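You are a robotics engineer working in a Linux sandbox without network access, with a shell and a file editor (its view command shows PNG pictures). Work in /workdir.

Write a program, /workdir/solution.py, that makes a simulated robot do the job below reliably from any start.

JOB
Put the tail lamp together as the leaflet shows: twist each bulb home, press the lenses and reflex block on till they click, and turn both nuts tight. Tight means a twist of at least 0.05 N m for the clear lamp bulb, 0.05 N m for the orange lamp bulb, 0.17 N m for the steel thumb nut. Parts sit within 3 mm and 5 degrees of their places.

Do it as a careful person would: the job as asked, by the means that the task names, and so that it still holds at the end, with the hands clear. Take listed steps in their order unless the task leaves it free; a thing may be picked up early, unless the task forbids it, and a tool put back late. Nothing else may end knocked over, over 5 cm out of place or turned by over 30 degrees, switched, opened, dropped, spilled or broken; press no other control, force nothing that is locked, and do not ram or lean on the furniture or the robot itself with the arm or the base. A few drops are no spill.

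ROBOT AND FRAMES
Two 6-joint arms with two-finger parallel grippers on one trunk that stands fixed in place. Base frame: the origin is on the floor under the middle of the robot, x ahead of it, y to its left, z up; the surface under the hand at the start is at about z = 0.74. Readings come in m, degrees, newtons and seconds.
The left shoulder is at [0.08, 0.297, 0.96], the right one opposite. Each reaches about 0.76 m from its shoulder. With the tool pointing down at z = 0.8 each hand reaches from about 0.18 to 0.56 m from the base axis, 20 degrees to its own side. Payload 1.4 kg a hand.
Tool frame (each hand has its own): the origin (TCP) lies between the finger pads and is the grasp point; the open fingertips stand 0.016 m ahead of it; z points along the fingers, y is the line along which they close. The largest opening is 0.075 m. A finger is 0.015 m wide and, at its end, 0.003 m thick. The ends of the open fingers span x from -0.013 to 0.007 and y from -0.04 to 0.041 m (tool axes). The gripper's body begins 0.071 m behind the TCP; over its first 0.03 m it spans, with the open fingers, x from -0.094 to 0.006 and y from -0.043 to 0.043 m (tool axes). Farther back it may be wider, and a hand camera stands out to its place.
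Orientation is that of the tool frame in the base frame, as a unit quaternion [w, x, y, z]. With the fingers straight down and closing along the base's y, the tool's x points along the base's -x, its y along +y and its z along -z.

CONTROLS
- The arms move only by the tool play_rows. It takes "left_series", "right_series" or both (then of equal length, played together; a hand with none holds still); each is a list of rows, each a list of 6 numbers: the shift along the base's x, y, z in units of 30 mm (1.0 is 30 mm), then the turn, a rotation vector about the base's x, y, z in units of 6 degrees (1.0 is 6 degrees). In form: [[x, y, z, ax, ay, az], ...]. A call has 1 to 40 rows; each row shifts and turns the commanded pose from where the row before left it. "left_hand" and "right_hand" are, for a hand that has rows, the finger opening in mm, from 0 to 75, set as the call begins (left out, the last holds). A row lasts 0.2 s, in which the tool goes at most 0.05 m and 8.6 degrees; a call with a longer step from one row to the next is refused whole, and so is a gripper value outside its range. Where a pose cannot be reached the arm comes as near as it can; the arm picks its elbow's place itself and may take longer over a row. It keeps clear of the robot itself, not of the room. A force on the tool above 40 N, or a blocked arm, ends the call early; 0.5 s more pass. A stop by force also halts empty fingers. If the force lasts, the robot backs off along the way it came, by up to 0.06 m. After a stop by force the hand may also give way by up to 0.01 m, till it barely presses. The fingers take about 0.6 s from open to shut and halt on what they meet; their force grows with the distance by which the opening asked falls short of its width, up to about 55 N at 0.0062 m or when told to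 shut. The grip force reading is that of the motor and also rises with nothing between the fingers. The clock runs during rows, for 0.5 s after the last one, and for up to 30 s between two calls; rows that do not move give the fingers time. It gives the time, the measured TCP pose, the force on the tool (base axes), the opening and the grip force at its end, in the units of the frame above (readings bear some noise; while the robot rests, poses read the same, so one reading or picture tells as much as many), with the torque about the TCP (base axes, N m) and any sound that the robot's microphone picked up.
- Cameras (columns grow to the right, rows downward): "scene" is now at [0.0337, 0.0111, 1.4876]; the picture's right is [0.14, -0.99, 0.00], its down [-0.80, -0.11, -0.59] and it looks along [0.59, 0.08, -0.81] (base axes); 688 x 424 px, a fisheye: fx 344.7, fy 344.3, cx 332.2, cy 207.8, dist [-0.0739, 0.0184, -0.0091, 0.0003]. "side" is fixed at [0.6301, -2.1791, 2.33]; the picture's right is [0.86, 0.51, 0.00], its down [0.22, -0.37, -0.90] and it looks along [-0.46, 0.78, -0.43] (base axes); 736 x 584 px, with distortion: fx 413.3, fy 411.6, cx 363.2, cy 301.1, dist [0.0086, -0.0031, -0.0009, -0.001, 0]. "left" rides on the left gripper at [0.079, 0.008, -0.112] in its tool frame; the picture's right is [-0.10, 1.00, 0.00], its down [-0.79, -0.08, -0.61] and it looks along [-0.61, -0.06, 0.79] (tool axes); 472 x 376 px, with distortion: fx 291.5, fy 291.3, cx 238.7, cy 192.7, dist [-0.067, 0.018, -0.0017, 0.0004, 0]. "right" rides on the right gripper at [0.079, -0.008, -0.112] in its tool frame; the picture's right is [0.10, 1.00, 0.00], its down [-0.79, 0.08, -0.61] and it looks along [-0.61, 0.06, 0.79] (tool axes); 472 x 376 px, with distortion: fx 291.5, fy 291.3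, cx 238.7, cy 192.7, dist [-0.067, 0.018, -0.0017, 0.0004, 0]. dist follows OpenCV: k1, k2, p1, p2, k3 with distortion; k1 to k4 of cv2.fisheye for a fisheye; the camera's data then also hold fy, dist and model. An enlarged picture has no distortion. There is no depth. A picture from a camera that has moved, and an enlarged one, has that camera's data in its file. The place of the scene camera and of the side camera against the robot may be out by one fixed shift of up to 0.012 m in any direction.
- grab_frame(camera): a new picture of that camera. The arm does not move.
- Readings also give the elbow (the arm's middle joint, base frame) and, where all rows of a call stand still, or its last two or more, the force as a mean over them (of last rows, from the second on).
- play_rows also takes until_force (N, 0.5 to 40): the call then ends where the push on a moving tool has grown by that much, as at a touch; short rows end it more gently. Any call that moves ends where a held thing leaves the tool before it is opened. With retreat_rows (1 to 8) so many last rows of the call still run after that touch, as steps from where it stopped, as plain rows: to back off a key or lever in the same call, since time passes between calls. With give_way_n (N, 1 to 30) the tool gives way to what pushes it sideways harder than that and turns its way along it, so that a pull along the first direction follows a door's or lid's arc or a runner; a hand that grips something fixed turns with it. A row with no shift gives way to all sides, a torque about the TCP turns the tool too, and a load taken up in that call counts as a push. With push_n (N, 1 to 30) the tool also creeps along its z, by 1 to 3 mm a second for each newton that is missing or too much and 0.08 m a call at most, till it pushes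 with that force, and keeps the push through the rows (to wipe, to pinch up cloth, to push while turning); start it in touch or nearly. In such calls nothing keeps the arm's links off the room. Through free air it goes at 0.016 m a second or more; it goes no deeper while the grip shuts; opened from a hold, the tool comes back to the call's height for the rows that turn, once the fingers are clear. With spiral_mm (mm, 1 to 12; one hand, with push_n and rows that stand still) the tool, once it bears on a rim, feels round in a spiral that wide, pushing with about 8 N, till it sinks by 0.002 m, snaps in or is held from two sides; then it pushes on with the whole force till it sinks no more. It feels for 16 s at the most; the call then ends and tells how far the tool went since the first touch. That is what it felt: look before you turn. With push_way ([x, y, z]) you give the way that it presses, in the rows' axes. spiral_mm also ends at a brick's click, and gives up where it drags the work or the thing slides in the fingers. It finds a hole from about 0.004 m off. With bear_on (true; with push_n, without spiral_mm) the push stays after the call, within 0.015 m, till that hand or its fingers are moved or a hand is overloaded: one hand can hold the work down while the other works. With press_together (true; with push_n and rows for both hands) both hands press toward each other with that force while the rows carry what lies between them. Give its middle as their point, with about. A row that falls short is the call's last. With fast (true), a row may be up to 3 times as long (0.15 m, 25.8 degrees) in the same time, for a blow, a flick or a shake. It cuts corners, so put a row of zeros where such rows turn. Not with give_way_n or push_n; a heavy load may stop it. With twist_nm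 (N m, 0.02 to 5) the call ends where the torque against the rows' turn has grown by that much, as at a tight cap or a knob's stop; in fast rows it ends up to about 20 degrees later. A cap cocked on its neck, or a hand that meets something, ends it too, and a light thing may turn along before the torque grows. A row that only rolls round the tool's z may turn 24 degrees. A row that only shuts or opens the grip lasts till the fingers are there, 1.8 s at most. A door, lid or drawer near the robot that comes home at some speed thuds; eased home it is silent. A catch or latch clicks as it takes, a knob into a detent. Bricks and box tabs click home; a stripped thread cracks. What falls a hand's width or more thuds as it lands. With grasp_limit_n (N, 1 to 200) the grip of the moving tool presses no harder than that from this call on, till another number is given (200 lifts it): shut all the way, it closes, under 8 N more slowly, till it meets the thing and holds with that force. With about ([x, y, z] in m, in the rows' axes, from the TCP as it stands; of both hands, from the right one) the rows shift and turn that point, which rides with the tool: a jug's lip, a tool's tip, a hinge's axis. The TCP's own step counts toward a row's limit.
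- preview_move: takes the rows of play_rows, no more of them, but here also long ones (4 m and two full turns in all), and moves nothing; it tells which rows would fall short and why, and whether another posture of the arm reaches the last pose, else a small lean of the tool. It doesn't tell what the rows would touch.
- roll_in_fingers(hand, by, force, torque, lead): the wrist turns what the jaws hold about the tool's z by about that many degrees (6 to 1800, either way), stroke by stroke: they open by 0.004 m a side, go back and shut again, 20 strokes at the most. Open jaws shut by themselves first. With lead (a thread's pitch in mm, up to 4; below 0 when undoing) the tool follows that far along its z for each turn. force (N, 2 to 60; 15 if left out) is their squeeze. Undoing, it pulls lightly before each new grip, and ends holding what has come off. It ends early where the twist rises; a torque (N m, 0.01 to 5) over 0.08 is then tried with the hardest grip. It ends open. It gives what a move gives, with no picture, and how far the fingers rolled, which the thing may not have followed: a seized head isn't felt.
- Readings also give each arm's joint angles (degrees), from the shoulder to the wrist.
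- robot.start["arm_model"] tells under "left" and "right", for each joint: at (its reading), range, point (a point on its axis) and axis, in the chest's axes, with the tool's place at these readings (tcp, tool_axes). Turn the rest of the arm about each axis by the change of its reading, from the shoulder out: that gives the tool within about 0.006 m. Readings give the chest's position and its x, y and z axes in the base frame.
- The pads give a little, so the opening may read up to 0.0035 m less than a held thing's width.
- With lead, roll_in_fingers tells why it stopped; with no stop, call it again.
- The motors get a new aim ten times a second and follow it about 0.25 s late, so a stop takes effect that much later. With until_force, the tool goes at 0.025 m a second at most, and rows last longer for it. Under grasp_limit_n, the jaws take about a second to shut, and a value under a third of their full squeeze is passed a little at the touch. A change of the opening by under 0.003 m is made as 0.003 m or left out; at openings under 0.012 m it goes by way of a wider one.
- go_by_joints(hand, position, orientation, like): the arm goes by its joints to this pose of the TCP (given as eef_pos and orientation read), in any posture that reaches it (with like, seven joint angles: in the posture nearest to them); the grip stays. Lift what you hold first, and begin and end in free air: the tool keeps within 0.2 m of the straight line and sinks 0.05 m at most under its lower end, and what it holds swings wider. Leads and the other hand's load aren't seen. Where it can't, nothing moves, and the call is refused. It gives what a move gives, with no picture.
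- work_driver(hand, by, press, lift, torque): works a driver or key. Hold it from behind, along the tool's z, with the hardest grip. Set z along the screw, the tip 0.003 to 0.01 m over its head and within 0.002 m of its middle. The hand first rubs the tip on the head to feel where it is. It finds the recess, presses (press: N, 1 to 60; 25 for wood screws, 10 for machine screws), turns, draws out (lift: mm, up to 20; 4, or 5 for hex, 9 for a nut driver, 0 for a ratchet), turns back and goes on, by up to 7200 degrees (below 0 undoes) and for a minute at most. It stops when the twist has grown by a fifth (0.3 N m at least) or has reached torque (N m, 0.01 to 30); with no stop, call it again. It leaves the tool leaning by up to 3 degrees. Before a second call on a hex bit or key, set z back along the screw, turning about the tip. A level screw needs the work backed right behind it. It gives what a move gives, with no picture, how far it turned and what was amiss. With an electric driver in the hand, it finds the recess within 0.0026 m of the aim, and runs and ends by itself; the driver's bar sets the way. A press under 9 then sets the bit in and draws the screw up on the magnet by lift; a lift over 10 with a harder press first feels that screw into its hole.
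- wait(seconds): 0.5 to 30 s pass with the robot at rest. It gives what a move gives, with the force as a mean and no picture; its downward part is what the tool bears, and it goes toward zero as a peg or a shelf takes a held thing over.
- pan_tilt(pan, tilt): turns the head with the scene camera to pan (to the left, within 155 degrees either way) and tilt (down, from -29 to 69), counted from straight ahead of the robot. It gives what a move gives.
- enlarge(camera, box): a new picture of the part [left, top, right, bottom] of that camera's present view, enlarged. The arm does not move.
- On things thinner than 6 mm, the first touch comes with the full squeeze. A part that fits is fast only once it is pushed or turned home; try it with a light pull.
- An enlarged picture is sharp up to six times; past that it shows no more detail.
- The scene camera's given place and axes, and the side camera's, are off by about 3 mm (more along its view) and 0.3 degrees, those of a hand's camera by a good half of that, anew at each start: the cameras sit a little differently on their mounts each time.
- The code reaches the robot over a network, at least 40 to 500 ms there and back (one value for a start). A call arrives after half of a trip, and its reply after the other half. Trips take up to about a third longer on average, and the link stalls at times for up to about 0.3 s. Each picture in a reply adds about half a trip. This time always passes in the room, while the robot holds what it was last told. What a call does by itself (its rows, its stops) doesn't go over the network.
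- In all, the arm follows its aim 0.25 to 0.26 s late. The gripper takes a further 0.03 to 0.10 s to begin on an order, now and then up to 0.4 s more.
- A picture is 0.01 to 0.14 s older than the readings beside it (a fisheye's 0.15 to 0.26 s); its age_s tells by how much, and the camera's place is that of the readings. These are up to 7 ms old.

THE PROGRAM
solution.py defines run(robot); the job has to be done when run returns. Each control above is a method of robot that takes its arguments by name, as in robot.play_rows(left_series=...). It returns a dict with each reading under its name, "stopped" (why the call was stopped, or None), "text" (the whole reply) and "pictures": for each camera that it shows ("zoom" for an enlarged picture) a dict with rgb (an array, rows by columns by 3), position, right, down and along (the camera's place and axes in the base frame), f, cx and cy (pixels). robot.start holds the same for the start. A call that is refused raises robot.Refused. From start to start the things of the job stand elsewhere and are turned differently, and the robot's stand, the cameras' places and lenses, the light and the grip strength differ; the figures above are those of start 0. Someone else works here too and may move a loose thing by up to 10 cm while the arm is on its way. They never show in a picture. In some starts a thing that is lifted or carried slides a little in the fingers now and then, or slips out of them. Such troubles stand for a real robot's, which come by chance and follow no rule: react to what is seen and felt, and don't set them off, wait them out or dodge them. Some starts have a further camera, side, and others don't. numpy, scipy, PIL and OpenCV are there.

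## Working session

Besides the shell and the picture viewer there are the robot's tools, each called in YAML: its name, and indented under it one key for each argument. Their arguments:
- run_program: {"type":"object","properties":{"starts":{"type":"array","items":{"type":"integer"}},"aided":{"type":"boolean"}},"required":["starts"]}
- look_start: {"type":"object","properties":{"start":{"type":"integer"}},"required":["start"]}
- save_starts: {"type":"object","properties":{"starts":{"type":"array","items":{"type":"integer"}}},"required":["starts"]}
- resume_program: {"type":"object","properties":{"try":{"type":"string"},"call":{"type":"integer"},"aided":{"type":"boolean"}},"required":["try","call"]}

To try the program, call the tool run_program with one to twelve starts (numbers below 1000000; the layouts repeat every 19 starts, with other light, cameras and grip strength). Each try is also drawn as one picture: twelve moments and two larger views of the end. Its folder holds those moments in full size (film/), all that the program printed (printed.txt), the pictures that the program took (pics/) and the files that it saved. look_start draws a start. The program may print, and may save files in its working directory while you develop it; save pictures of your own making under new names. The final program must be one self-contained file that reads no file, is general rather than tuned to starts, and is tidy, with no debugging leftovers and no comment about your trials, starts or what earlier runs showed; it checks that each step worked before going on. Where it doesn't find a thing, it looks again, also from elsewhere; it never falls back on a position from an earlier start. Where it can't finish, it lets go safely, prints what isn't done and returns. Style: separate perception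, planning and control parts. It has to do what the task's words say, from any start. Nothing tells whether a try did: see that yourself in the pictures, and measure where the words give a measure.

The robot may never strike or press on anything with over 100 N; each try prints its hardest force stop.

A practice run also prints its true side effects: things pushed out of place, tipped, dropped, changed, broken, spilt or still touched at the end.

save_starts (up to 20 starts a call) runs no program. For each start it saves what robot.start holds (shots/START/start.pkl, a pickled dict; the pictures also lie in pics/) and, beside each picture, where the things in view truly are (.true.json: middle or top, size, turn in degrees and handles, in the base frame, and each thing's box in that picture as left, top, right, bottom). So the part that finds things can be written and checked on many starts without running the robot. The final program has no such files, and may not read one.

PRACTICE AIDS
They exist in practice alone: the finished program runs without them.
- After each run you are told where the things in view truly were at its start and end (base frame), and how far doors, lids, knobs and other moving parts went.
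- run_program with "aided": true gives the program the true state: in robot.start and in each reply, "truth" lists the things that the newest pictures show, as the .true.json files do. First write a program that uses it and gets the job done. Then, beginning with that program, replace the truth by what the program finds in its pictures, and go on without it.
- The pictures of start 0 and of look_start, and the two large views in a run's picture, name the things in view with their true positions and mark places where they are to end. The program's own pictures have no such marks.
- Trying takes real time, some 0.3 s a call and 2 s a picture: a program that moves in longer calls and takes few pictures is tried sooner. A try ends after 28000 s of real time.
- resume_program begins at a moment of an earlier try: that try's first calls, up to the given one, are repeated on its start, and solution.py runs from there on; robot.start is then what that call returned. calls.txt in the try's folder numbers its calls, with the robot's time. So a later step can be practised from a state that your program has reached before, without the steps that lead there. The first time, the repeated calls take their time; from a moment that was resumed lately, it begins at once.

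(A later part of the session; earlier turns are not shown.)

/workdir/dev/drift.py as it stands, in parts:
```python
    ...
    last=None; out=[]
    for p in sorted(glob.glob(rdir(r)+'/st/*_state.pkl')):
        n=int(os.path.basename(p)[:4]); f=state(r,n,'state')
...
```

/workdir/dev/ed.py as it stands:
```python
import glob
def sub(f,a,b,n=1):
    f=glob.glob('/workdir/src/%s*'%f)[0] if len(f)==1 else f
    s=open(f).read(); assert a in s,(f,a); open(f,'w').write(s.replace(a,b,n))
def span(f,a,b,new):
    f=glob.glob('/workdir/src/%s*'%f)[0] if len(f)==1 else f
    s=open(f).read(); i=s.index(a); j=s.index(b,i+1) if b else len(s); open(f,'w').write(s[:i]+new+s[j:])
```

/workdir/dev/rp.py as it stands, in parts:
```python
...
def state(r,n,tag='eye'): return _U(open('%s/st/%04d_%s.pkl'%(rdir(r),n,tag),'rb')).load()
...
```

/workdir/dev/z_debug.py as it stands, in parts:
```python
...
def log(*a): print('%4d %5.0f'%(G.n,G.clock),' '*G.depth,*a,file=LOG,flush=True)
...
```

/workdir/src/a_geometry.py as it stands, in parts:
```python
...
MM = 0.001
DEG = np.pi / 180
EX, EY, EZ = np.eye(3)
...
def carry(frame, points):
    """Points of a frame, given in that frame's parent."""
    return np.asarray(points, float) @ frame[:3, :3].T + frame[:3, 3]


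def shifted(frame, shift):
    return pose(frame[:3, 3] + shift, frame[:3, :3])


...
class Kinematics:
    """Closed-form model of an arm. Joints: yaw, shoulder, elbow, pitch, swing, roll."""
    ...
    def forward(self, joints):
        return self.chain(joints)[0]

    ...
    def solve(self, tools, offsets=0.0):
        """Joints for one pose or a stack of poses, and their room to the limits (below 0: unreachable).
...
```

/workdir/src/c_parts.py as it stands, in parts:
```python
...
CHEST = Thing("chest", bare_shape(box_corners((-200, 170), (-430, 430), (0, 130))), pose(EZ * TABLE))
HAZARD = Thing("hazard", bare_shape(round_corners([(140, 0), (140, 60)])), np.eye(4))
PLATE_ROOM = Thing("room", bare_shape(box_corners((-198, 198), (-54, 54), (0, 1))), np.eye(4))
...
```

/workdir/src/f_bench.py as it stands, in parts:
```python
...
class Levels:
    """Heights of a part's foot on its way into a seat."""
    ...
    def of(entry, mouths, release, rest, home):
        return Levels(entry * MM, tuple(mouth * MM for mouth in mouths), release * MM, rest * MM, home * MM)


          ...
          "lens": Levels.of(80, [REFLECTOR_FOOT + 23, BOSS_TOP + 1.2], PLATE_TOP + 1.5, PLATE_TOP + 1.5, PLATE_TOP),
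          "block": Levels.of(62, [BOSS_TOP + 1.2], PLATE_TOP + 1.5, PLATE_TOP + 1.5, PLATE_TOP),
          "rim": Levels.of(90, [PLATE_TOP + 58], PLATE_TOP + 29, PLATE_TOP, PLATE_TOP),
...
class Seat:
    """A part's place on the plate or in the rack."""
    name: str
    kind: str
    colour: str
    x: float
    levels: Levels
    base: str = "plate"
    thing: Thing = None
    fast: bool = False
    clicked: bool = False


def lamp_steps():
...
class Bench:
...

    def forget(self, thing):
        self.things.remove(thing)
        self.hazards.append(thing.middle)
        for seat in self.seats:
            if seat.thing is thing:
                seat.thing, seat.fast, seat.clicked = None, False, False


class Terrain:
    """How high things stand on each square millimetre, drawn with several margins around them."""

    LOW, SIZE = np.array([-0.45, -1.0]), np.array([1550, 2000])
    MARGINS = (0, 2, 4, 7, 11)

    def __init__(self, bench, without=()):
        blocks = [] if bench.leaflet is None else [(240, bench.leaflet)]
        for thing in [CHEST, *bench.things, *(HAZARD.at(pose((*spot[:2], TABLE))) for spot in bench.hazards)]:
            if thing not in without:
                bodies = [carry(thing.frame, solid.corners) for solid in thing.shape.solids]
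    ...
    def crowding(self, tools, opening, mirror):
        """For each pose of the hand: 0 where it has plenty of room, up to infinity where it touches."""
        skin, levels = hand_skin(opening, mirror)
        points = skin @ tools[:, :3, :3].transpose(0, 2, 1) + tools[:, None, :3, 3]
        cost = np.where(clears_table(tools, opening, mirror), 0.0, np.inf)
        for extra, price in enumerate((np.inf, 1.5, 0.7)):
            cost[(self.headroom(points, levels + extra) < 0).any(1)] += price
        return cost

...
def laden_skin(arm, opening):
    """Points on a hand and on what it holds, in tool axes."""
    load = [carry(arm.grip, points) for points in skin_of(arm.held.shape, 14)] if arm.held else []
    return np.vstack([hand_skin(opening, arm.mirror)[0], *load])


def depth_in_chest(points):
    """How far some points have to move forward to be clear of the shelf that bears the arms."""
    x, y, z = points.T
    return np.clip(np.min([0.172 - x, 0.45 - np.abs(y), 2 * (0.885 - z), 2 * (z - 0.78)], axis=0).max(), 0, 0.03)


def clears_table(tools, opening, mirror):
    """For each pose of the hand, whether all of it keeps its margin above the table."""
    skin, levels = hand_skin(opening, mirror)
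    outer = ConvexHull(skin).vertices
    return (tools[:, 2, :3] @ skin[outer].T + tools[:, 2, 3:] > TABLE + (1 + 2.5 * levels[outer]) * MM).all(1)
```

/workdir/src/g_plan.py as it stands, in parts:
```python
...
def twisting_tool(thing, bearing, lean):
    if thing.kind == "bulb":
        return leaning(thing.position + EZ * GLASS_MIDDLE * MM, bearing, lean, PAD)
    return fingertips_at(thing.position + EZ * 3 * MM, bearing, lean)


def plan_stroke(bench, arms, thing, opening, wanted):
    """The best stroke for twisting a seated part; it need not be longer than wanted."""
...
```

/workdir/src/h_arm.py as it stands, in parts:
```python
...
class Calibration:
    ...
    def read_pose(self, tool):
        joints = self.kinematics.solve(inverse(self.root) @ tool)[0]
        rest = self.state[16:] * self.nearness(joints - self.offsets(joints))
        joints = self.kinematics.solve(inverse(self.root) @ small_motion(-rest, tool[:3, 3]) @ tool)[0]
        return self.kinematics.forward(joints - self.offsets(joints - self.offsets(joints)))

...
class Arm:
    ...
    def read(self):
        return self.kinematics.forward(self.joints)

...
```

View /workdir/runs/039_start124/film.png

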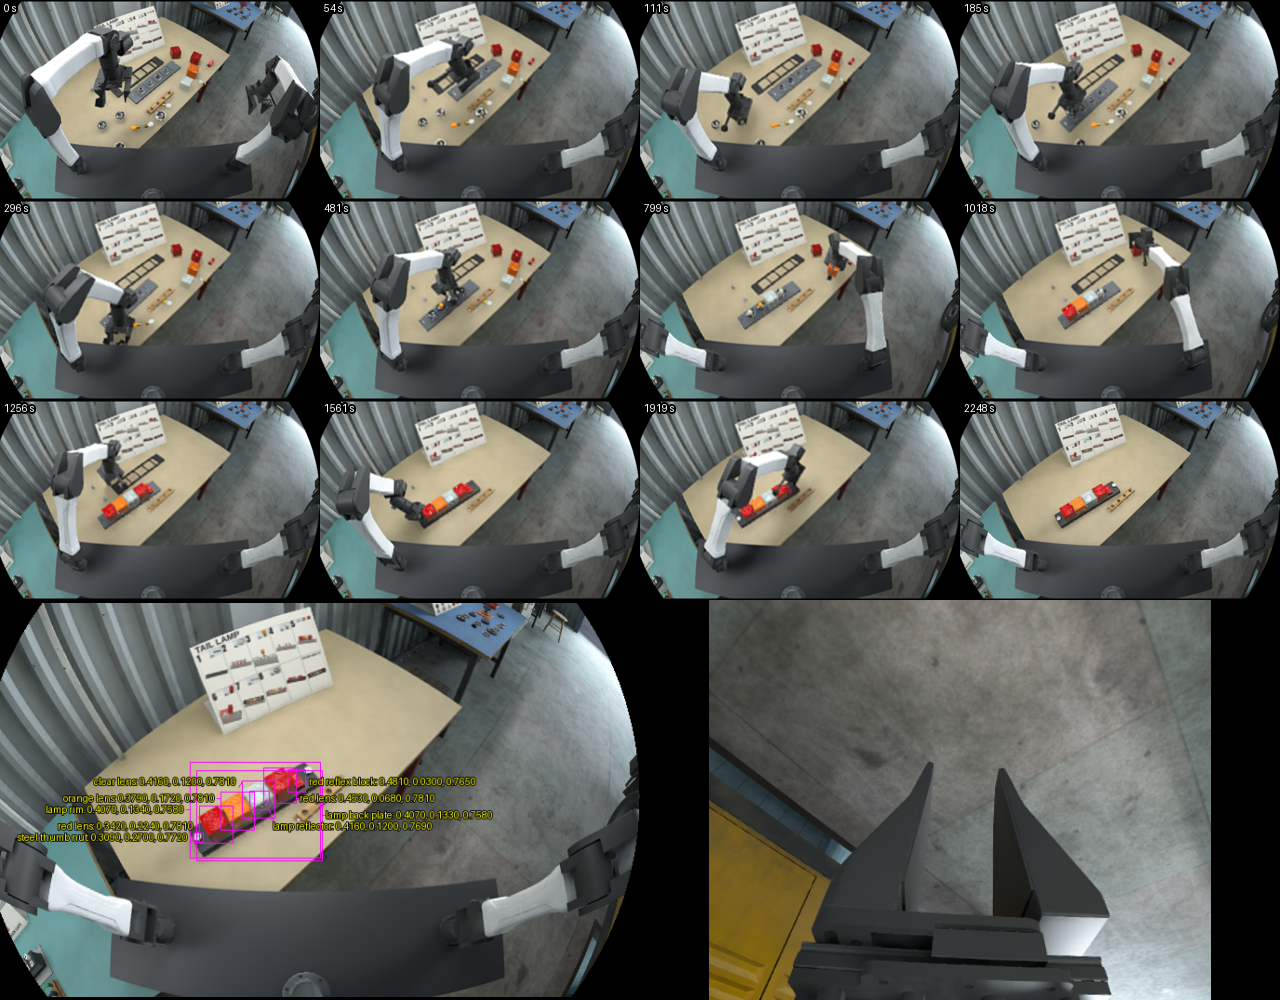

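```bash
cd /workdir; cat dev/rp.py; ls runs/039_start124/st | grep state | tr '\n' ' '; cat > /tmp/t1.py <<'E'
exec(open('/workdir/dev/rp.py').read())
f=state('039:124',1231-1,'eye') if False else None
import glob
for n in (1230,1206,1028,974):
    try:
        f=state('039:124',n,'eye')[0]
    except Exception as e:
        print(n,e); continue
    A=f.arms[0]; skin=laden_skin(A,A.opening)
    nut=[s for s in f.bench.seats if s.kind=='nut'][0].thing
    for b in (-36,-44,-52):
        t=twisting_tool(nut,b*DEG,35*DEG); r=A.calibration.read_pose(t)
        print(n,b,nut.position,depth_in_chest(carry(t,skin)),depth_in_chest(carry(r,skin)),A.kinematics.solve(r)[0]/DEG,A.kinematics.solve(r)[1]/DEG)
E
python /tmp/t1.py
```

```text
exec(open('/workdir/dev/lib.py').read())
import types
_shapes={('S',k):v for k,v in SHAPES.items()}; _shapes.update({('F',k):v for k,v in FINGERS.items()}); _shapes.update({('O',0):OPEN_FINGERS,('P',0):PALM})
class _U(pickle.Unpickler):
    def persistent_load(s,k): return None if k[0]=='R' else _shapes[k]
    def find_class(s,m,n): return globals()[n] if m=='sol' else super().find_class(m,n)
def rdir(r): return glob.glob('/workdir/runs/%s'%r.replace(':','_start'))[0]
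def state(r,n,tag='eye'): return _U(open('%s/st/%04d_%s.pkl'%(rdir(r),n,tag),'rb')).load()
def picture(r,n):
    f=index(r)[n]; p=json.load(open(f)); p['rgb']=cv2.imread(f[:-4]+'png')[...,::-1]; return p
@functools.cache
def index(r):
    ns=[int(l.split()[0]) for l in open(rdir(r)+'/calls.txt') if l.split()[-1]=='enlarge']; fs=sorted(glob.glob(rdir(r)+'/pics/*_zoom.json'),key=lambda f:int(os.path.basename(f).split('_')[0]))
    return dict(zip(ns[::-1],fs[::-1]))
def eye_at(r,n):
    """fitter, eye, args of the picture taken in call n"""
    f,e,a,k=state(r,n-1); p=picture(r,n); e.camera.view=lambda frame,*a,**k: View(p,frame); return f,e,a,k
def show(f,e,k=1.5):
    A=e.arm; v=e.view(); held=[A.held.at(A.tool@A.grip)] if A.held else []
    im=overlay(v,[t for t in f.bench.things if t is not A.held],A.screens()+held,k)
    return overlay(v,held,A.screens(),k,(0,0,255),im) if held else im
def kind_of(r,n):
    return next(l.split()[2] for l in open(rdir(r)+'/log.txt') if l[:4].strip()==str(n) and l.split()[2] in('locate','inspect'))
def scene_at(r,n):
    """fitter whose overseer replays the pictures after call n"""
    f=state(r,n,'scene'); ks=iter(sorted(k for k in index(r) if k>n)); f.overseer.camera.view=lambda frame,*a,**k: View(picture(r,next(ks)),frame); return f
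0000_state.pkl 0013_state.pkl 0020_state.pkl 0028_state.pkl 0046_state.pkl 0064_state.pkl 0086_state.pkl 0125_state.pkl 0155_state.pkl 0186_state.pkl 0228_state.pkl 0265_state.pkl 0280_state.pkl 0318_state.pkl 0337_state.pkl 0377_state.pkl 0395_state.pkl 0415_state.pkl 0448_state.pkl 0462_state.pkl 0507_state.pkl 0519_state.pkl 0541_state.pkl 0579_state.pkl 0590_state.pkl 0612_state.pkl 0656_state.pkl 0664_state.pkl 0674_state.pkl 0675_state.pkl 0707_state.pkl 0745_state.pkl 0755_state.pkl 0781_state.pkl 0811_state.pkl 0820_state.pkl 0838_state.pkl 0874_state.pkl 0911_state.pkl 1250_state.pkl 1258_state.pkl 1269_state.pkl 1282_state.pkl 1295_state.pkl 1308_state.pkl 1375_state.pkl 1230 -36 [0.3 0.3 0.8] 0.0 0.010080606470071224 [ -1.4  -4.1 166.  -15.9 -19.6  28.5] 5.9898895205565275
1230 -44 [0.3 0.3 0.8] 0.0 0.0 [  0.7  -2.4 163.5 -11.3 -24.5  38.1] 8.54108281664752
1230 -52 [0.3 0.3 0.8] 0.0 0.0 [  2.3  -0.4 160.3  -5.8 -28.5  47.9] 11.65203560363729
1206 -36 [0.3 0.3 0.8] 0.0 0.006263423981288235 [ -1.5  -3.  165.2 -16.1 -19.6  28.4] 6.798895504426702
1206 -44 [0.3 0.3 0.8] 0.0 0.0 [  0.5  -1.5 162.7 -11.4 -24.5  37.9] 9.33058557818454
1206 -52 [0.3 0.3 0.8] 0.0 0.0 [  2.2   0.4 159.6  -5.8 -28.5  47.7] 12.378984097944668
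1028 -36 [0.3 0.3 0.8] 0.0 0.0015722372034790988 [ -0.5  -3.3 163.6 -13.7 -20.2  29.3] 8.35611078814191
1028 -44 [0.3 0.3 0.8] 0.0 0.0 [  1.5  -1.7 161.2  -9.1 -24.9  38.9] 10.847467447947537
1028 -52 [0.3 0.3 0.8] 0.0 0.0 [  3.    0.2 158.2  -3.6 -28.8  48.6] 13.841833993389514
974 -36 [0.3 0.3 0.8] 0.0 0.0021173533430291214 [ -1.3  -3.9 163.6 -13.2 -19.8  28.8] 8.395058632133525
974 -44 [0.3 0.3 0.8] 0.0 0.0 [  0.8  -2.3 161.2  -8.7 -24.6  38.3] 10.833965963998864
974 -52 [0.3 0.3 0.8] 0.0 0.0 [  2.5  -0.3 158.2  -3.3 -28.6  48.2] 13.795274729848979
```

```bash
cd /workdir; cp -r src old/src_039; cat > /tmp/t2.py <<'E'
exec(open('/workdir/dev/rp.py').read())
# shortfall (read z - aim z) at each locate, by context
import collections
K={'l':Kinematics('left'),'r':Kinematics('right')}
out=collections.defaultdict(list)
for d in sorted(glob.glob('/workdir/runs/03[789]_*')):
    lines=[l for l in open(d+'/log.txt')]
    ctx={}
    for i,l in enumerate(lines):
        w=l.split()
        if len(w)>2 and w[2]=='close_in':
            j=i-1
            while lines[j].split()[2]=='locate': ctx[int(lines[j].split()[0])]=1; j-=1
    for l in open(d+'/cal.txt'):
        w=l.split(); n=int(w[0]); a=np.array(w[4:10],float); q=np.array(w[10:16],float)
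        s=(K[w[1]].forward(q)-K[w[1]].forward(a))[:3,3]*1e3
        if n in ctx: out[w[-1]].append((s[2],np.hypot(*s[:2]),os.path.basename(d),n))
for k,v in out.items():
    z=np.array([x[0] for x in v]); print(k,len(z),np.percentile(z,[0,1,50,99,99.9,100]))
    print([(round(x[0],1),round(x[1],1),x[2],x[3]) for x in sorted(v)[::-1][:10]])
E
python /tmp/t2.py | sed 's/np.float64//g'
cat > /tmp/e1.py <<'E'
exec(open('/workdir/dev/ed.py').read())
sub('f','"block": Levels.of(62,','"block": Levels.of(80,')
sub('f','''    clicked: bool = False
''','''    clicked: bool = False
    failures: int = 0       # how often its part would not go home
''')
span('f','    def forget(self, thing):','\n\nclass Terrain','''    def unseat(self, thing):
        for seat in self.seats:
            if seat.thing is thing:
                seat.thing, seat.fast, seat.clicked, seat.failures = None, False, False, 0

    def forget(self, thing):
        self.unseat(thing)
        self.things.remove(thing)
        self.hazards.append(thing.middle)
''')
sub('f','''        cost = np.where(clears_table(tools, opening, mirror), 0.0, np.inf)
''','''        cost = np.where(clears_table(tools, opening, mirror), 100 * depth_in_chest(points - 15 * MM), np.inf)
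''')
sub('f','''    x, y, z = points.T
    return np.clip(np.min([0.172 - x, 0.45 - np.abs(y), 2 * (0.885 - z), 2 * (z - 0.78)], axis=0).max(), 0, 0.03)''',
'''    x, y, z = np.moveaxis(points, -1, 0)
    return np.clip(np.min([0.172 - x, 0.45 - np.abs(y), 2 * (0.885 - z), 2 * (z - 0.78)], axis=0).max(-1), 0, 0.03)''')
sub('f','depth_in_chest(points - 15 * MM)','depth_in_chest(points - CHEST_MARGIN)')
sub('c','HAZARD = Thing','CHEST_MARGIN = np.array([15, 0, 15]) * MM\nHAZARD = Thing')
E
python /tmp/e1.py
cat > /tmp/t3.py <<'E'
exec(open('/workdir/dev/rp.py').read())
for d in sorted(glob.glob('/workdir/runs/03[789]_*')):
    r=os.path.basename(d).replace('_start',':')
    for l in open(d+'/log.txt'):
        w=l.split()
        if len(w)>5 and w[2]=='TWIST' and w[5]=='nut':
            ns=[int(os.path.basename(p)[:4]) for p in glob.glob(d+'/st/*_state.pkl')]; n=max(x for x in ns if x<=int(w[0]))
            f=state(r,n,'state'); seat=[s for s in f.bench.seats if s.thing and not s.fast][0]
            o=[]
            for dz in (0,seat.levels.home-seat.levels.rest):
                seat.thing.frame=shifted(seat.thing.frame,EZ*dz)
                s=plan_stroke(f.bench,f.arms,seat.thing,30*MM,200*DEG)
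                o.append('%s lean %.0f %.0f..%.0f c%.1f'%(s.arm.side,s.lean/DEG,s.start/DEG,s.end/DEG,s.cost) if s else None)
            print(r,' '.join(w[3:]),'|',*o,sep='  ')
E
python /tmp/t3.py
```

```text
False 2040 [-20.1  -7.9  -1.2   3.   13.4  41.1]
[((41.1), (30.8), '037_start104', 814), ((28.4), (14.0), '037_start104', 812), ((13.7), (5.3), '037_start104', 810), ((6.4), (4.9), '039_start143', 611), ((6.2), (0.8), '037_start108', 166), ((5.1), (0.4), '037_start103', 194), ((4.6), (4.9), '039_start143', 678), ((4.4), (0.7), '039_start143', 667), ((4.0), (0.6), '037_start98', 310), ((3.9), (2.5), '037_start103', 728)]
True 629 [-19.1 -11.5  -2.    4.6  41.8  50.6]
[((50.6), (7.1), '037_start112', 474), ((36.6), (4.8), '037_start112', 472), ((23.5), (3.4), '037_start112', 470), ((17.8), (8.1), '039_start143', 803), ((13.0), (0.2), '037_start112', 496), ((6.4), (0.1), '037_start112', 494), ((5.0), (0.8), '037_start103', 77), ((3.5), (4.5), '037_start105', 377), ((3.3), (1.3), '037_start103', 75), ((2.6), (0.9), '037_start103', 214)]
037:103  right right nut lean 10 108..-92  |  right lean 10 108..-92 c3.5  right lean 10 108..-92 c3.5
037:103  left left nut lean 45 -24..-92  |  left lean 45 -24..-92 c11.1  left lean 40 -24..-96 c11.8
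037:104  left left nut lean 40 -12..-92  |  left lean 40 -12..-92 c11.0  left lean 45 -16..-92 c11.6
037:104  right right nut lean 10 112..-88  |  right lean 10 112..-88 c4.6  right lean 10 112..-88 c4.4
037:108  right right nut lean 10 84..-116  |  right lean 10 84..-116 c3.5  right lean 10 84..-116 c3.5
037:108  right left nut lean 5 136..28  |  right lean 5 136..28 c8.6  left lean 40 -20..-100 c11.0
037:112  left left nut lean 40 -16..-100  |  left lean 40 -16..-100 c10.6  left lean 40 -24..-100 c11.4
037:112  right right nut lean 10 112..-88  |  right lean 10 112..-88 c3.5  right lean 10 112..-88 c3.5
037:98  left left nut lean 45 -24..-88  |  left lean 45 -24..-88 c11.8  left lean 40 -20..-88 c12.4
037:98  right right nut lean 10 108..-92  |  right lean 10 108..-92 c3.7  right lean 10 108..-92 c3.6
038:101  left left nut lean 45 -24..-88  |  left lean 45 -24..-88 c11.6  left lean 40 -20..-92 c11.9
038:101  right right nut lean 10 112..-88  |  right lean 10 112..-88 c3.5  right lean 10 112..-88 c3.5
038:97  left left nut lean 45 -20..-96  |  left lean 45 -20..-96 c10.1  left lean 40 -16..-100 c10.6
038:97  right right nut lean 10 104..-96  |  right lean 10 104..-96 c3.5  right lean 10 104..-96 c3.5
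039:124  left left nut lean 35 -36..-100  |  left lean 30 -36..-96 c13.3  left lean 35 -40..-96 c14.4
039:124  right right nut lean 35 100..-32  |  right lean 35 100..-32 c6.0  right lean 30 100..-32 c6.0
```

```bash
cd /workdir; W=200 dev/lg 037:104 800 822; echo; W=200 dev/lg 037:112 452 505
```

```text
802 take_stock calls 2 missing [] head [32.7 -0.9 1481.2] real 1460 cpu 119
802 PICK right red block [493.4 -85.9 753.] lean 45 > 45 reflex block cost 12.7 q [36.1 43.4 104.8 2.7 -35.2 45.8]
804 locate r block x5 sup 0.83/0.61 n100 [0.5 0.1 -0.3] [-0.1 0. -0.] slide [-0.7 -1.2 0. -1.6] FAIL
806 locate r block x5 sup 0.76/0.54 n102 [-0.4 -0. -0.3] [0.3 0.3 0.1] slide [-0.1 -0.3 0. 1.] FAIL
808 locate r block x5 sup 0.75/0.51 n105 [0.3 0.4 0.6] [0. 0.1 0.] slide [-1.5 -1.3 0. 3.7] FAIL
808 close_in -> [0. -0.7 26.6] [-0.2 -0.1 0.]
810 locate r block x5 sup 0.77/0.51 n105 [1.2 1.9 0.5] [-0.2 -0.3 0.3] slide [-0.4 -1. 0. -0.] FAIL
812 locate r block x5 sup 0.78/0.56 n106 [0.7 0.9 0.8] [-0.2 -0. -0.1] slide [-0.1 -0.6 0. -0.1] FAIL
814 locate r block x5 sup 0.65/0.52 n100 [-9.4 10.9 0.6] [-0.5 -0.5 -1.6] slide [-3.3 -5.8 0. -6.9] FAIL
814 close_in -> [11.1 4.7 14.3] [0.4 -4.7 4.4]
816 MISHAP the fingers missed the block

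454 inspect lens x1 sup 0.92 [-0.6 0.1 0.] [-0.1 -0.6 0.1] op 57.3 T[437.7 4. 50.] tilt 0 est[438.3 7.5 50.3] 
454 INSERT right BACK lens
456 locate r plate x1 sup 0.87/0.85 n964 [0.2 1.8 0.3] [-0.3 0. 0.1] slide [0.3 0. 0. 0.5] FAIL
457 inspect lens x4 sup 0.57 [-1. -0. -1.8] [0.2 -0.7 -0.2] op 56.8 T[16.4 -1.7 83.] tilt 1 est[15.6 -1.8 107.] 
459 locate r plate x1 sup 0.86/0.84 n984 [0.1 0.3 0.2] [-0.1 -0.2 -0.1] slide [-0.1 -0. 0. 0.1] FAIL
459 close_in -> [-0.3 -0.4 78.4] [-0.2 -0. -0.2]
459 _PASS_MOUTH right
461 locate r plate x1 sup 0.88/0.87 n959 [0. -0.9 -0.5] [-0.1 -0. 0.] slide [-0.1 -0.1 0. -0.1] FAIL
463 locate r plate x1 sup 0.87/0.85 n959 [-0.3 -0.7 0.] [-0. 0.1 0.] slide [0.1 0. 0. -0.] FAIL
463 close_in -> [0.2 -0.3 2.3] [-0.1 0. -0.1]
465 locate r plate x1 sup 0.88/0.87 n959 [0.1 0.3 0.2] [0. -0.1 -0.] slide [-0. -0.1 0. 0.] FAIL
466 inspect lens x4 sup 0.65 [0.5 -0.1 1.] [0. 1.3 -0.] op 56.8 T[16.1 0.2 42.] tilt 1 est[15.3 1. 65.2] 
466 _PASS_MOUTH right
468 locate r plate x1 sup 0.88/0.87 n962 [-0.3 -0.7 -0.1] [0. 0. -0.] slide [-0.1 0. 0. 0.] FAIL
469 !! snap []
470 locate r plate x1 sup 0.89/0.88 n950 [0.1 0.3 1.1] [0. -0.1 0.1] slide [-0. -0.1 0. -0.] FAIL
472 locate r plate x1 sup 0.87/0.86 n951 [0.6 0.9 1.1] [-0.2 -0.1 0.] slide [0.1 -0.1 0. -0.] FAIL
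474 locate r plate x1 sup 0.88/0.87 n955 [-0.2 0.6 0.5] [0.1 -0. 0.1] slide [-0. 0.1 0. 0.] FAIL
474 close_in -> [1.3 -0.7 16.8] [0.1 -0.7 -0.1]
476 locate r plate x1 sup 0.88/0.87 n949 [-0.4 -0.8 1.4] [-0.1 0. 0.] slide [-0. 0. 0. 0.] FAIL
477 inspect lens x4 sup 0.58 [1.6 0.1 1.7] [0. 2.5 0.] op 56.8 T[16.3 -0.7 41.] tilt 0 est[15.9 0.6 61.2] 
477 _STIR right
478 push [0.3 0.3 -2.1] [0.8 0.3 16.8] [-5.1, -5.0, 7.2]
479 push [-0.4 0.4 -2.3] [0.9 -0.4 16.3] [-4.5, -2.2, 8.8]
480 push [-0.6 -0.6 -2.5] [0.8 -3.5 16.8] [2.0, 2.9, 8.5]
481 push [0.8 -0.8 -2.8] [0.7 -3.2 16.3] [-10.9, -6.2, 7.8]
482 push [1. 1. -3.2] [2.2 0.3 16.7] [-1.9, 0.4, 10.5]
483 push [-1.4 1.4 -3.7] [1.4 4.3 16.] [-0.2, -1.5, 12.5]
484 push [-0. -0. -2.] [1.6 -3.6 17.2] [-3.9, -0.1, 6.6]
485 locate r plate x1 sup 0.86/0.85 n939 [-0.1 2.4 -3.2] [0.2 0. 0.2] slide [0.3 0. 0. -0.] FAIL
486 inspect lens x4 sup 0.61 [3.1 0.1 4.1] [0.1 1.2 -0.1] op 56.8 T[16.1 0.2 41.] tilt 0 est[15.9 0.2 55.8] 
488 locate r plate x1 sup 0.86/0.85 n928 [-0.2 0. -1.2] [0. 0.1 -0.1] slide [-0.3 -0.3 0. 0.] FAIL
490 locate r plate x1 sup 0.86/0.85 n933 [-0.1 -0.6 0.4] [0. 0. 0.] slide [-0. -0. 0. -0.] FAIL
492 locate r plate x1 sup 0.87/0.86 n925 [-0. -0.2 0.3] [-0. -0. 0.] slide [-0. -0.1 0. 0.] FAIL
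494 locate r plate x1 sup 0.86/0.84 n931 [0. 0.3 0.2] [-0. -0.1 -0.] slide [0.1 0. 0. 0.] FAIL
496 locate r plate x1 sup 0.87/0.85 n929 [-0.1 0.1 0.4] [0. 0. 0.] slide [-0. -0. 0. 0.] FAIL
496 close_in -> [0.4 -0.2 9.] [-0.2 -0.2 -0.2]
498 locate r plate x1 sup 0.87/0.85 n925 [-0.2 -0.3 0.8] [-0. 0. 0.] slide [-0. 0.1 0. 0.] FAIL
499 inspect lens x3 sup 0.88 [7.9 -0.1 12.6] [-0.1 -0.2 -0.1] op 56.8 T[16.3 -0.7 41.] tilt 0 est[15.8 -0.2 41.] 
502 CHECK_SEATED right BACK lens
503 locate r lens x1 sup 0.87/0.88 n123 [-0.2 -1.2 -1.9] [-0.1 0.1 -0.2] slide [0.2 -0. -1. -0.1] T[16.3 -0.7 41.] tilt 0 est[15.9 -0.7 40.9] FAIL
503 PRESS right
505 locate r plate x1 sup 0.89/0.83 n634 [-0.2 -0. 0.6] [0. -0.1 0.] slide [0.5 0.1 0. -0.1] FAIL
```

```bash
cd /workdir; cat > /tmp/t4.py <<'E'
import glob,re,os,numpy as np
n=0
for d in sorted(glob.glob('/workdir/runs/0[23]*_*')):
    if not os.path.exists(d+'/log.txt') or os.path.basename(d)<'026': continue
    for l in open(d+'/log.txt'):
        w=l.split()
        if len(w)>3 and w[2]=='inspect':
            n+=1
            v=[np.array(x.split(),float) for x in re.findall(r'\[([-\d\. e]+)\]',l)]
            sup=float(w[6])
            err=v[2]-v[3] if len(v)>3 else np.zeros(3)
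            if np.linalg.norm(v[0])>7 or abs(err[2])>7 or sup<.62:
                print(os.path.basename(d).replace('_start',':'),w[0],w[3],w[4],sup,v[0],v[1].round(),'err',err.round())
print(n)
E
python /tmp/t4.py | sed -E 's/ +/ /g' | awk 'NR<=90'
```

```text
026:24 117 nut x1 0.85 [ 0.2 -0. 0.7] [-0. -2. 0.] err [0. 4. 8.]
028:19 753 lens x2 0.68 [ 7.3 -1.1 -15.9] [-0. 30. -1.] err [ 4. 0. -0.]
028:19 760 lens x2 0.45 [0. 0. 0.] [0. 0. 0.] err [-2. 7. -3.]
028:21 266 block x2 0.6 [-0.1 0.2 -0.1] [-0. -2. -0.] err [-1. -1. 0.]
028:24 138 lens x2 0.56 [-1.2 0.5 2.4] [-0. -8. 0.] err [2. 0. 2.]
028:24 155 lens x2 0.58 [-1.8 0.1 1. ] [ -0. -10. 0.] err [ 2. -1. 0.]
028:24 159 lens x2 0.6 [ 1.7 -0.1 -1.7] [ 0. 10. -0.] err [-0. -0. 1.]
028:24 172 lens x2 0.55 [ 4.7 2.6 12.7] [ 0. 11. 0.] err [ 6. 2. 13.]
029:21 386 nut x4 0.51 [-0.8 -0. -0.3] [ 0. -0. -0.] err [ 2. 2. -1.]
029:36 408 nut x4 0.57 [-0.2 0. 0.2] [-0. -0. 0.] err [0. 0. 0.]
029:36 411 nut x4 0.57 [-0.1 0.1 0.2] [-0. 0. 0.] err [0. 0. 0.]
029:36 418 nut x4 0.55 [-0.3 0. 0.2] [-0. 0. 0.] err [0. 0. 0.]
029:36 447 nut x4 0.55 [-0. 0. 0.1] [-0. -0. 0.] err [0. 0. 0.]
029:36 450 nut x4 0.55 [-0. 0.2 0. ] [-0. -0. 0.] err [0. 0. 0.]
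029:36 461 nut x4 0.6 [-0.2 -0. 0.2] [-0. -0. 0.] err [0. 0. 0.]
029:36 471 nut x4 0.56 [-0.1 0. 0.2] [ 0. 0. -0.] err [0. 0. 0.]
029:36 482 nut x4 0.57 [-0.1 0. 0.1] [-0. -0. 0.] err [0. 0. 0.]
029:36 511 nut x4 0.59 [-1.3 0.1 0.1] [-0. -0. 0.] err [0. 0. 0.]
029:36 514 nut x4 0.57 [-0.1 -0.1 0.2] [0. 0. 0.] err [0. 0. 0.]
029:36 523 nut x4 0.56 [-0.1 0.1 0.2] [-0. 0. 0.] err [0. 0. 0.]
029:36 533 nut x4 0.53 [-0.1 0.1 0.2] [-0. 0. 0.] err [0. 0. 0.]
029:36 546 nut x4 0.52 [-0.1 -0.1 0.2] [ 0. -0. 0.] err [0. 0. 0.]
029:36 555 nut x4 0.52 [-0.8 0.1 1.1] [-0. -0. 0.] err [0. 0. 0.]
031:42 212 bulb x4 0.61 [ 0.3 0. -0.3] [-0. -0. 0.] err [ 0. -1. 1.]
032:77 734 nut x4 0.36 [0. 0. 0.] [0. 0. 0.] err [ -3. -4. -21.]
033:94 661 rim x2 0.98 [-0.1 0.1 10.8] [ 2. -3. 0.] err [2. 1. 0.]
037:108 823 nut x2 0.91 [ 2.9 -0.1 6.6] [ 0. 0. -0.] err [-0. -2. 1.]
037:112 457 lens x4 0.57 [-1. -0. -1.8] [ 0. -1. -0.] err [ 1. 0. -24.]
037:112 466 lens x4 0.65 [ 0.5 -0.1 1. ] [ 0. 1. -0.] err [ 1. -1. -23.]
037:112 477 lens x4 0.58 [1.6 0.1 1.7] [0. 2. 0.] err [ 0. -1. -20.]
037:112 486 lens x4 0.61 [3.1 0.1 4.1] [ 0. 1. -0.] err [ 0. 0. -15.]
037:112 499 lens x3 0.88 [ 7.9 -0.1 12.6] [-0. -0. -0.] err [ 0. -0. 0.]
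039:124 807 block x1 0.0 [0. 0. 0.] [0. 0. 0.] err [-1. -0. 1.]
2139
```

```bash
cd /workdir; W=200 dev/lg 037:104 770 800 | grep -v "^$" | cut -c1-150; W=200 dev/lg 037:104 816 850 | cut -c1-150; ls runs/037_start104/pics 2>/dev/null | wc -l; ls runs/037_start112/st | grep state | tr '\n' ' '; ls runs/037_start104/st | grep state | tr '\n' ' ' | cut -c1-900
```

```text
770 inspect lens x1 sup 0.81 [0. 0. -0.2] [0. -0.4 -0.] op 57.3 T[-111.9 0.4 64.] tilt 1 est[-114.1 0.5 64.4] 
770 _PASS_MOUTH left
772 locate l plate x1 sup 0.90/0.80 n138 [0.1 0.6 -1.] [0. -0.1 0.] slide [-0.1 0.4 0. -0.2] FAIL
774 locate l plate x1 sup 0.90/0.78 n135 [-0.3 -1.7 0.1] [-0.1 0.2 0.] slide [0. 0.6 0. 0.] FAIL
776 locate l plate x1 sup 0.90/0.79 n118 [-0.1 -0.4 0.7] [0. -0.2 -0.1] slide [-0.3 -0.6 0. -0.1] FAIL
778 locate l plate x1 sup 0.89/0.74 n136 [0.1 -0.5 0.] [-0. -0.1 0.1] slide [-0.7 0. 0. -0.4] FAIL
778 close_in -> [0.4 -0.7 2.4] [-0.2 -0.1 0.9]
780 locate l plate x1 sup 0.90/0.75 n124 [0.2 0.2 0.1] [0. 0. 0.] slide [-0.5 -0.5 0. -0.2] FAIL
781 inspect lens x1 sup 0.92 [-0.2 -0. 0.2] [-0. -0.1 0.1] op 57.3 T[-111.9 0.4 45.] tilt 0 est[-112.2 0.2 45.2] 
781 _STIR left
782 push [0.3 0.3 -2.1] [2.1 2.1 -4.3] [3.3, -2.3, 0.0]
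783 push [-0. -0. -2.] [2.4 -0.1 -3.6] [8.7, 1.2, 0.8]
784 locate l plate x1 sup 0.93/0.87 n94 [-1. 1. 0.1] [0.2 -0.1 0.1] slide [0.7 -0.3 0. -0.6] FAIL
785 inspect lens x1 sup 0.90 [-0. 0. -0.] [0. -0. -0.] op 57.3 T[-111.2 0.5 43.] tilt 1 est[-113.2 -0.4 43.3] 
788 CHECK_SEATED left STOP lens
789 locate l lens x1 sup 0.92/0.91 n145 [0.3 1.3 -0.6] [-0. 0.2 0.3] slide [-0.4 0.5 0.8 0.] T[-112.1 0.4 42.] tilt 0 est[-112.7 -0.4 42.8] FAIL
789 PRESS left
791 locate l plate x1 sup 0.90/0.88 n458 [0.3 -1.2 0.4] [0.1 -0.1 -0.1] slide [1.1 1.2 0. 0.2] FAIL
793 locate l plate x1 sup 0.92/0.91 n466 [0.3 0.1 0.1] [0. -0. 0.] slide [-0. 0. 0. 0.] FAIL
795 locate l plate x1 sup 0.91/0.89 n472 [-0.2 0.9 -0.9] [0.1 0.1 0.1] slide [-0.3 -0. 0. -0.1] FAIL
795 close_in -> [-0.2 0.7 2.8] [-0. -0.2 0.3]
797 !! snap []
797 press [-0. -0. -15.] [-3.2 0.9 -5.3] [-0.2, -0.5, 15.7]
798 push [-0. -0. -0.] [2.6 -0.1 4.8] [-2.1, 1.1, 1.0]
816 MISHAP the fingers missed the block
829 FORGET red block [489.4 -93.9 753.]
829 take_stock calls 10 missing [] head [32.7 -0.9 1481.2] real 1518 cpu 125
829 PICK right red block [438.5 -90.6 753.] lean 5 > 5 [440. -300.] cost 11.1 q [26.9 49.9 83.7 43.5 -3.4 47.6]
831 locate r block x1 sup 0.89/0.94 n82 [2.4 -3.7 0.6] [-0.2 0.3 0.] slide [-1. 0.6 0. -0.4] FAIL
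833 locate r block x1 sup 0.94/0.98 n90 [0.3 -0.8 0.8] [0. 0.1 -0.1] slide [0.1 -0. 0. -0.] FAIL
835 locate r block x1 sup 0.95/0.93 n91 [-0.3 -0.3 0.1] [0.1 0.2 -0.] slide [0.1 -0. 0. -0.1] FAIL
837 locate r block x1 sup 0.95/0.96 n92 [0. 0.6 -0.1] [0. 0.1 0.] slide [0. -0. 0. 0.1] FAIL
837 close_in -> [0.1 0.7 23.4] [-0.2 0.4 -0.1]
839 locate r block x1 sup 0.96/0.94 n104 [0.4 0.3 0.6] [-0. 0.1 -0.] slide [0.3 -0.1 0. -0.1] FAIL
841 locate r block x1 sup 0.95/0.92 n104 [-0.1 0.8 -0.3] [0. 0. -0.] slide [0.1 0.1 0. -0.] FAIL
841 close_in -> [-0.2 0.5 0.2] [-0.2 0.4 -0.2]
844 inspect block x1 sup 0.87 [0.1 -0. -0.4] [0. 2.7 -0.1] op 57.5 T[73. -126.2 37.] tilt 0 est[70.7 -125.7 37.8] 
844 PUT_DOWN right
0
0000_state.pkl 0013_state.pkl 0020_state.pkl 0028_state.pkl 0058_state.pkl 0100_state.pkl 0136_state.pkl 0170_state.pkl 0207_state.pkl 0227_state.pkl 0262_state.pkl 0279_state.pkl 0301_state.pkl 0346_state.pkl 0362_state.pkl 0384_state.pkl 0422_state.pkl 0438_state.pkl 0503_state.pkl 0511_state.pkl 0556_state.pkl 0565_state.pkl 0614_state.pkl 0622_state.pkl 0646_state.pkl 0698_state.pkl 0708_state.pkl 0750_state.pkl 0761_state.pkl 0775_state.pkl 0787_state.pkl 0799_state.pkl 0809_state.pkl 0849_state.pkl 0886_state.pkl 1110_state.pkl 1124_state.pkl 1171_state.pkl 0000_state.pkl 0013_state.pkl 0020_state.pkl 0028_state.pkl 0060_state.pkl 0076_state.pkl 0077_state.pkl 0104_state.pkl 0126_state.pkl 0164_state.pkl 0200_state.pkl 0232_state.pkl 0260_state.pkl 0283_state.pkl 0334_state.pkl 0351_state.pkl 0391_state.pkl 0406_state.pkl 0448_state.pkl 0467_state.pkl 0489_state.pkl 0525_state.pkl 0542_state.pkl 0585_state.pkl 0595_state.pkl 0651_state.pkl 0662_state.pkl 0703_state.pkl 0713_state.pkl 0739_state.pkl 0789_state.pkl 0799_state.pkl 0816_state.pkl 0817_state.pkl 0850_state.pkl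 0886_state.pkl 0896_state.pkl 0920_state.pkl 0958_state.pkl 0991_state.pkl 1248_state.pkl 1273_state.pkl 1305_state.pkl 
```

```bash
cd /workdir; cat > /tmp/t5.py <<'E'
import glob,re,os,numpy as np,collections
out=collections.defaultdict(list)
for d in sorted(glob.glob('/workdir/runs/03*_*')):
    if not os.path.exists(d+'/log.txt'): continue
    cur=None
    for l in open(d+'/log.txt'):
        w=l.split()
        if len(w)<4: continue
        if w[2]=='PICK': cur=[w[4]+' '+w[5],[],os.path.basename(d).replace('_start',':')+'@'+w[0],0]
        elif cur and w[2]=='locate' and not cur[3]: cur[1].append(float(w[7].split('/')[1]))
        elif cur and w[2]=='close_in': cur[3]=1
        elif cur and w[2] in('inspect','MISHAP'):
            if cur[1] and cur[3]: out[cur[0]].append((cur[1][-1],w[2][0],cur[2]))
            cur=None
for k,v in out.items():
    v.sort(); print(k,len(v),'med',v[len(v)//2][0],' '.join('%s%s(%s)'%x for x in v[:5]),'| missed:',' '.join('%s(%s)'%(x[0],x[2]) for x in v if x[1]=='M'))
E
python /tmp/t5.py
```

```text
red block 32 med 0.95 0.51M(037:104@802) 0.83i(033:94@602) 0.85i(039:124@785) 0.87i(032:76@648) 0.89i(031:47@798) | missed: 0.51(037:104@802)
grey plate 16 med 0.82 0.52M(037:98@77) 0.74i(037:104@107) 0.74i(037:98@87) 0.76i(033:86@65) 0.78i(031:47@65) | missed: 0.52(037:98@77)
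grey reflector 145 med 0.83 0.71i(031:47@147) 0.71i(031:70@111) 0.72i(032:76@69) 0.72i(033:94@97) 0.73i(032:81@65) | missed: 
orange lens 42 med 0.93 0.78i(039:143@555) 0.82i(031:47@31) 0.84i(039:124@545) 0.85i(031:54@39) 0.85i(033:91@463) | missed: 
orange bulb 41 med 0.8 0.61i(033:94@173) 0.62i(031:47@223) 0.71i(037:104@264) 0.71i(038:101@163) 0.72i(039:124@232) | missed: 
clear bulb 110 med 0.9 0.74i(032:83@309) 0.75i(031:74@378) 0.75i(037:112@365) 0.78i(031:70@286) 0.78i(033:88@473) | missed: 
clear lens 25 med 0.94 0.83i(032:78@431) 0.83i(038:97@420) 0.86i(032:81@433) 0.87i(033:87@428) 0.88i(037:104@545) | missed: 
red lens 71 med 0.95 0.72i(039:143@709) 0.78i(033:87@608) 0.82i(039:124@711) 0.83i(039:124@616) 0.85i(031:46@850) | missed: 0.9(039:124@667)
grey rim 35 med 0.99 0.91i(031:47@841) 0.96i(032:83@716) 0.96i(037:104@899) 0.97i(032:76@690) 0.97i(037:104@923) | missed: 
grey nut 73 med 0.8 0.55M(037:104@71) 0.68i(032:76@746) 0.69i(031:42@731) 0.69i(031:47@899) 0.69i(033:88@893) | missed: 0.55(037:104@71)
```

```bash
cd /workdir; sed -i 's/cur\[1\]\[-1\]/cur[1][0]/' /tmp/t5.py; python /tmp/t5.py | sed -E 's/\([0-9:@]+\)//g'; grep -n "class Thing" -A32 src/b_shapes.py; grep -n "class Leeway" -B12 -A32 src/d_vision.py
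```

```text
red block 32 med 0.95 0.61M 0.82i 0.86i 0.87i 0.87i | missed: 0.61
grey plate 16 med 0.84 0.52M 0.67i 0.79i 0.81i 0.81i | missed: 0.52
grey reflector 145 med 0.82 0.73i 0.73i 0.73i 0.74i 0.74i | missed: 
orange lens 42 med 0.93 0.81i 0.83i 0.85i 0.85i 0.85i | missed: 
orange bulb 41 med 0.82 0.66i 0.66i 0.67i 0.7i 0.72i | missed: 
clear bulb 110 med 0.88 0.67i 0.74i 0.75i 0.75i 0.76i | missed: 
clear lens 25 med 0.93 0.85i 0.86i 0.88i 0.89i 0.89i | missed: 
red lens 71 med 0.95 0.76i 0.78i 0.84i 0.87i 0.87i | missed: 0.97
grey rim 35 med 0.99 0.94i 0.97i 0.98i 0.98i 0.98i | missed: 
grey nut 73 med 0.8 0.46M 0.69i 0.69i 0.69i 0.7i | missed: 0.46
178:class Thing:
179-    """A shape at a place."""
180-    kind: str
181-    shape: Shape
182-    frame: np.ndarray
183-    swell: float = 1 * MM       # how much wider it may be than drawn, for what it hides
184-    colour: str = "grey"
185-    doubt: float = 1 * MM       # how far it may be from this place
186-
187-    @property
188-    def position(self):
189-        return self.frame[:3, 3]
190-
191-    @property
192-    def middle(self):
193-        return carry(self.frame, self.shape.middle)
194-
195-    @property
196-    def corners(self):
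197-        return carry(self.frame, self.shape.corners)
198-
199-    def at(self, frame):
200-        return replace(self, frame=frame)
201-
202-    def hides(self, eye, points, swell, among=True):
203-        hidden = among & passes_ball(eye, points, self.middle, self.shape.radius + 2 * abs(swell))
204-        if hidden.any():
205-            back = inverse(self.frame)
206-            eye, points = carry(back, eye), carry(back, points[hidden])
207-            hidden[hidden] = np.any([solid.hides(eye, points, swell) for solid in self.shape.solids], axis=0)
208-        return hidden
95-    return shifted(turned(np.eye(4), step[3:], pivot), step[:3])
96-
97-
98-def edge_peaks(contrast):
99-    """How sure an edge is at each inner step of the profiles (0 to 1), and its exact place."""
100-    before, here, after = contrast[:, :-2], contrast[:, 1:-1], contrast[:, 2:]
101-    sure = np.where((here >= before) & (here > after), here ** 2 / (here ** 2 + PLAIN_EDGE ** 2), 0)
102-    reach = here.shape[1] // 2
103-    fraction = 0.5 * (after - before) / np.maximum(2 * here - before - after, 1e-6)
104-    return sure, np.arange(-reach, reach + 1) + np.clip(fraction, -0.5, 0.5)
105-
106-
107:class Leeway:
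108-    """How some things may lie otherwise than thought: the covariance of their common motion about a pivot.
109-
110-    A fit leaves the motion that it found in state, in deviations of that covariance."""
111-
112-    def __init__(self, things, pivot, covariance):
113-        values, vectors = np.linalg.eigh(covariance)
114-        free = values > 1e-12
115-        self.things, self.pivot = things, np.array(pivot)
116-        self.root = vectors[:, free] * np.sqrt(values[free])
117-        self.state = np.zeros(free.sum())
118-
119-    @property
120-    def motion(self):
121-        return small_motion(self.root @ self.state, self.pivot)
122-
123-    @property
124-    def surprise(self):
125-        return np.linalg.norm(self.state)
126-
127-    def jacobian(self, outline):
128-        moved = np.array([thing in self.things for thing in outline.things])
129-        return outline.jacobian(self.pivot) * moved[outline.owners, None]
130-
131-    def apply(self):
132-        for thing in self.things:
133-            thing.frame = self.motion @ thing.frame
134-
135-
136-def sliding(things, shift, angle):
137-    """Leeway of things that stay level."""
138-    return Leeway(things, things[0].middle, spread([shift, shift, 0], [0, 0, angle]))
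139-
```

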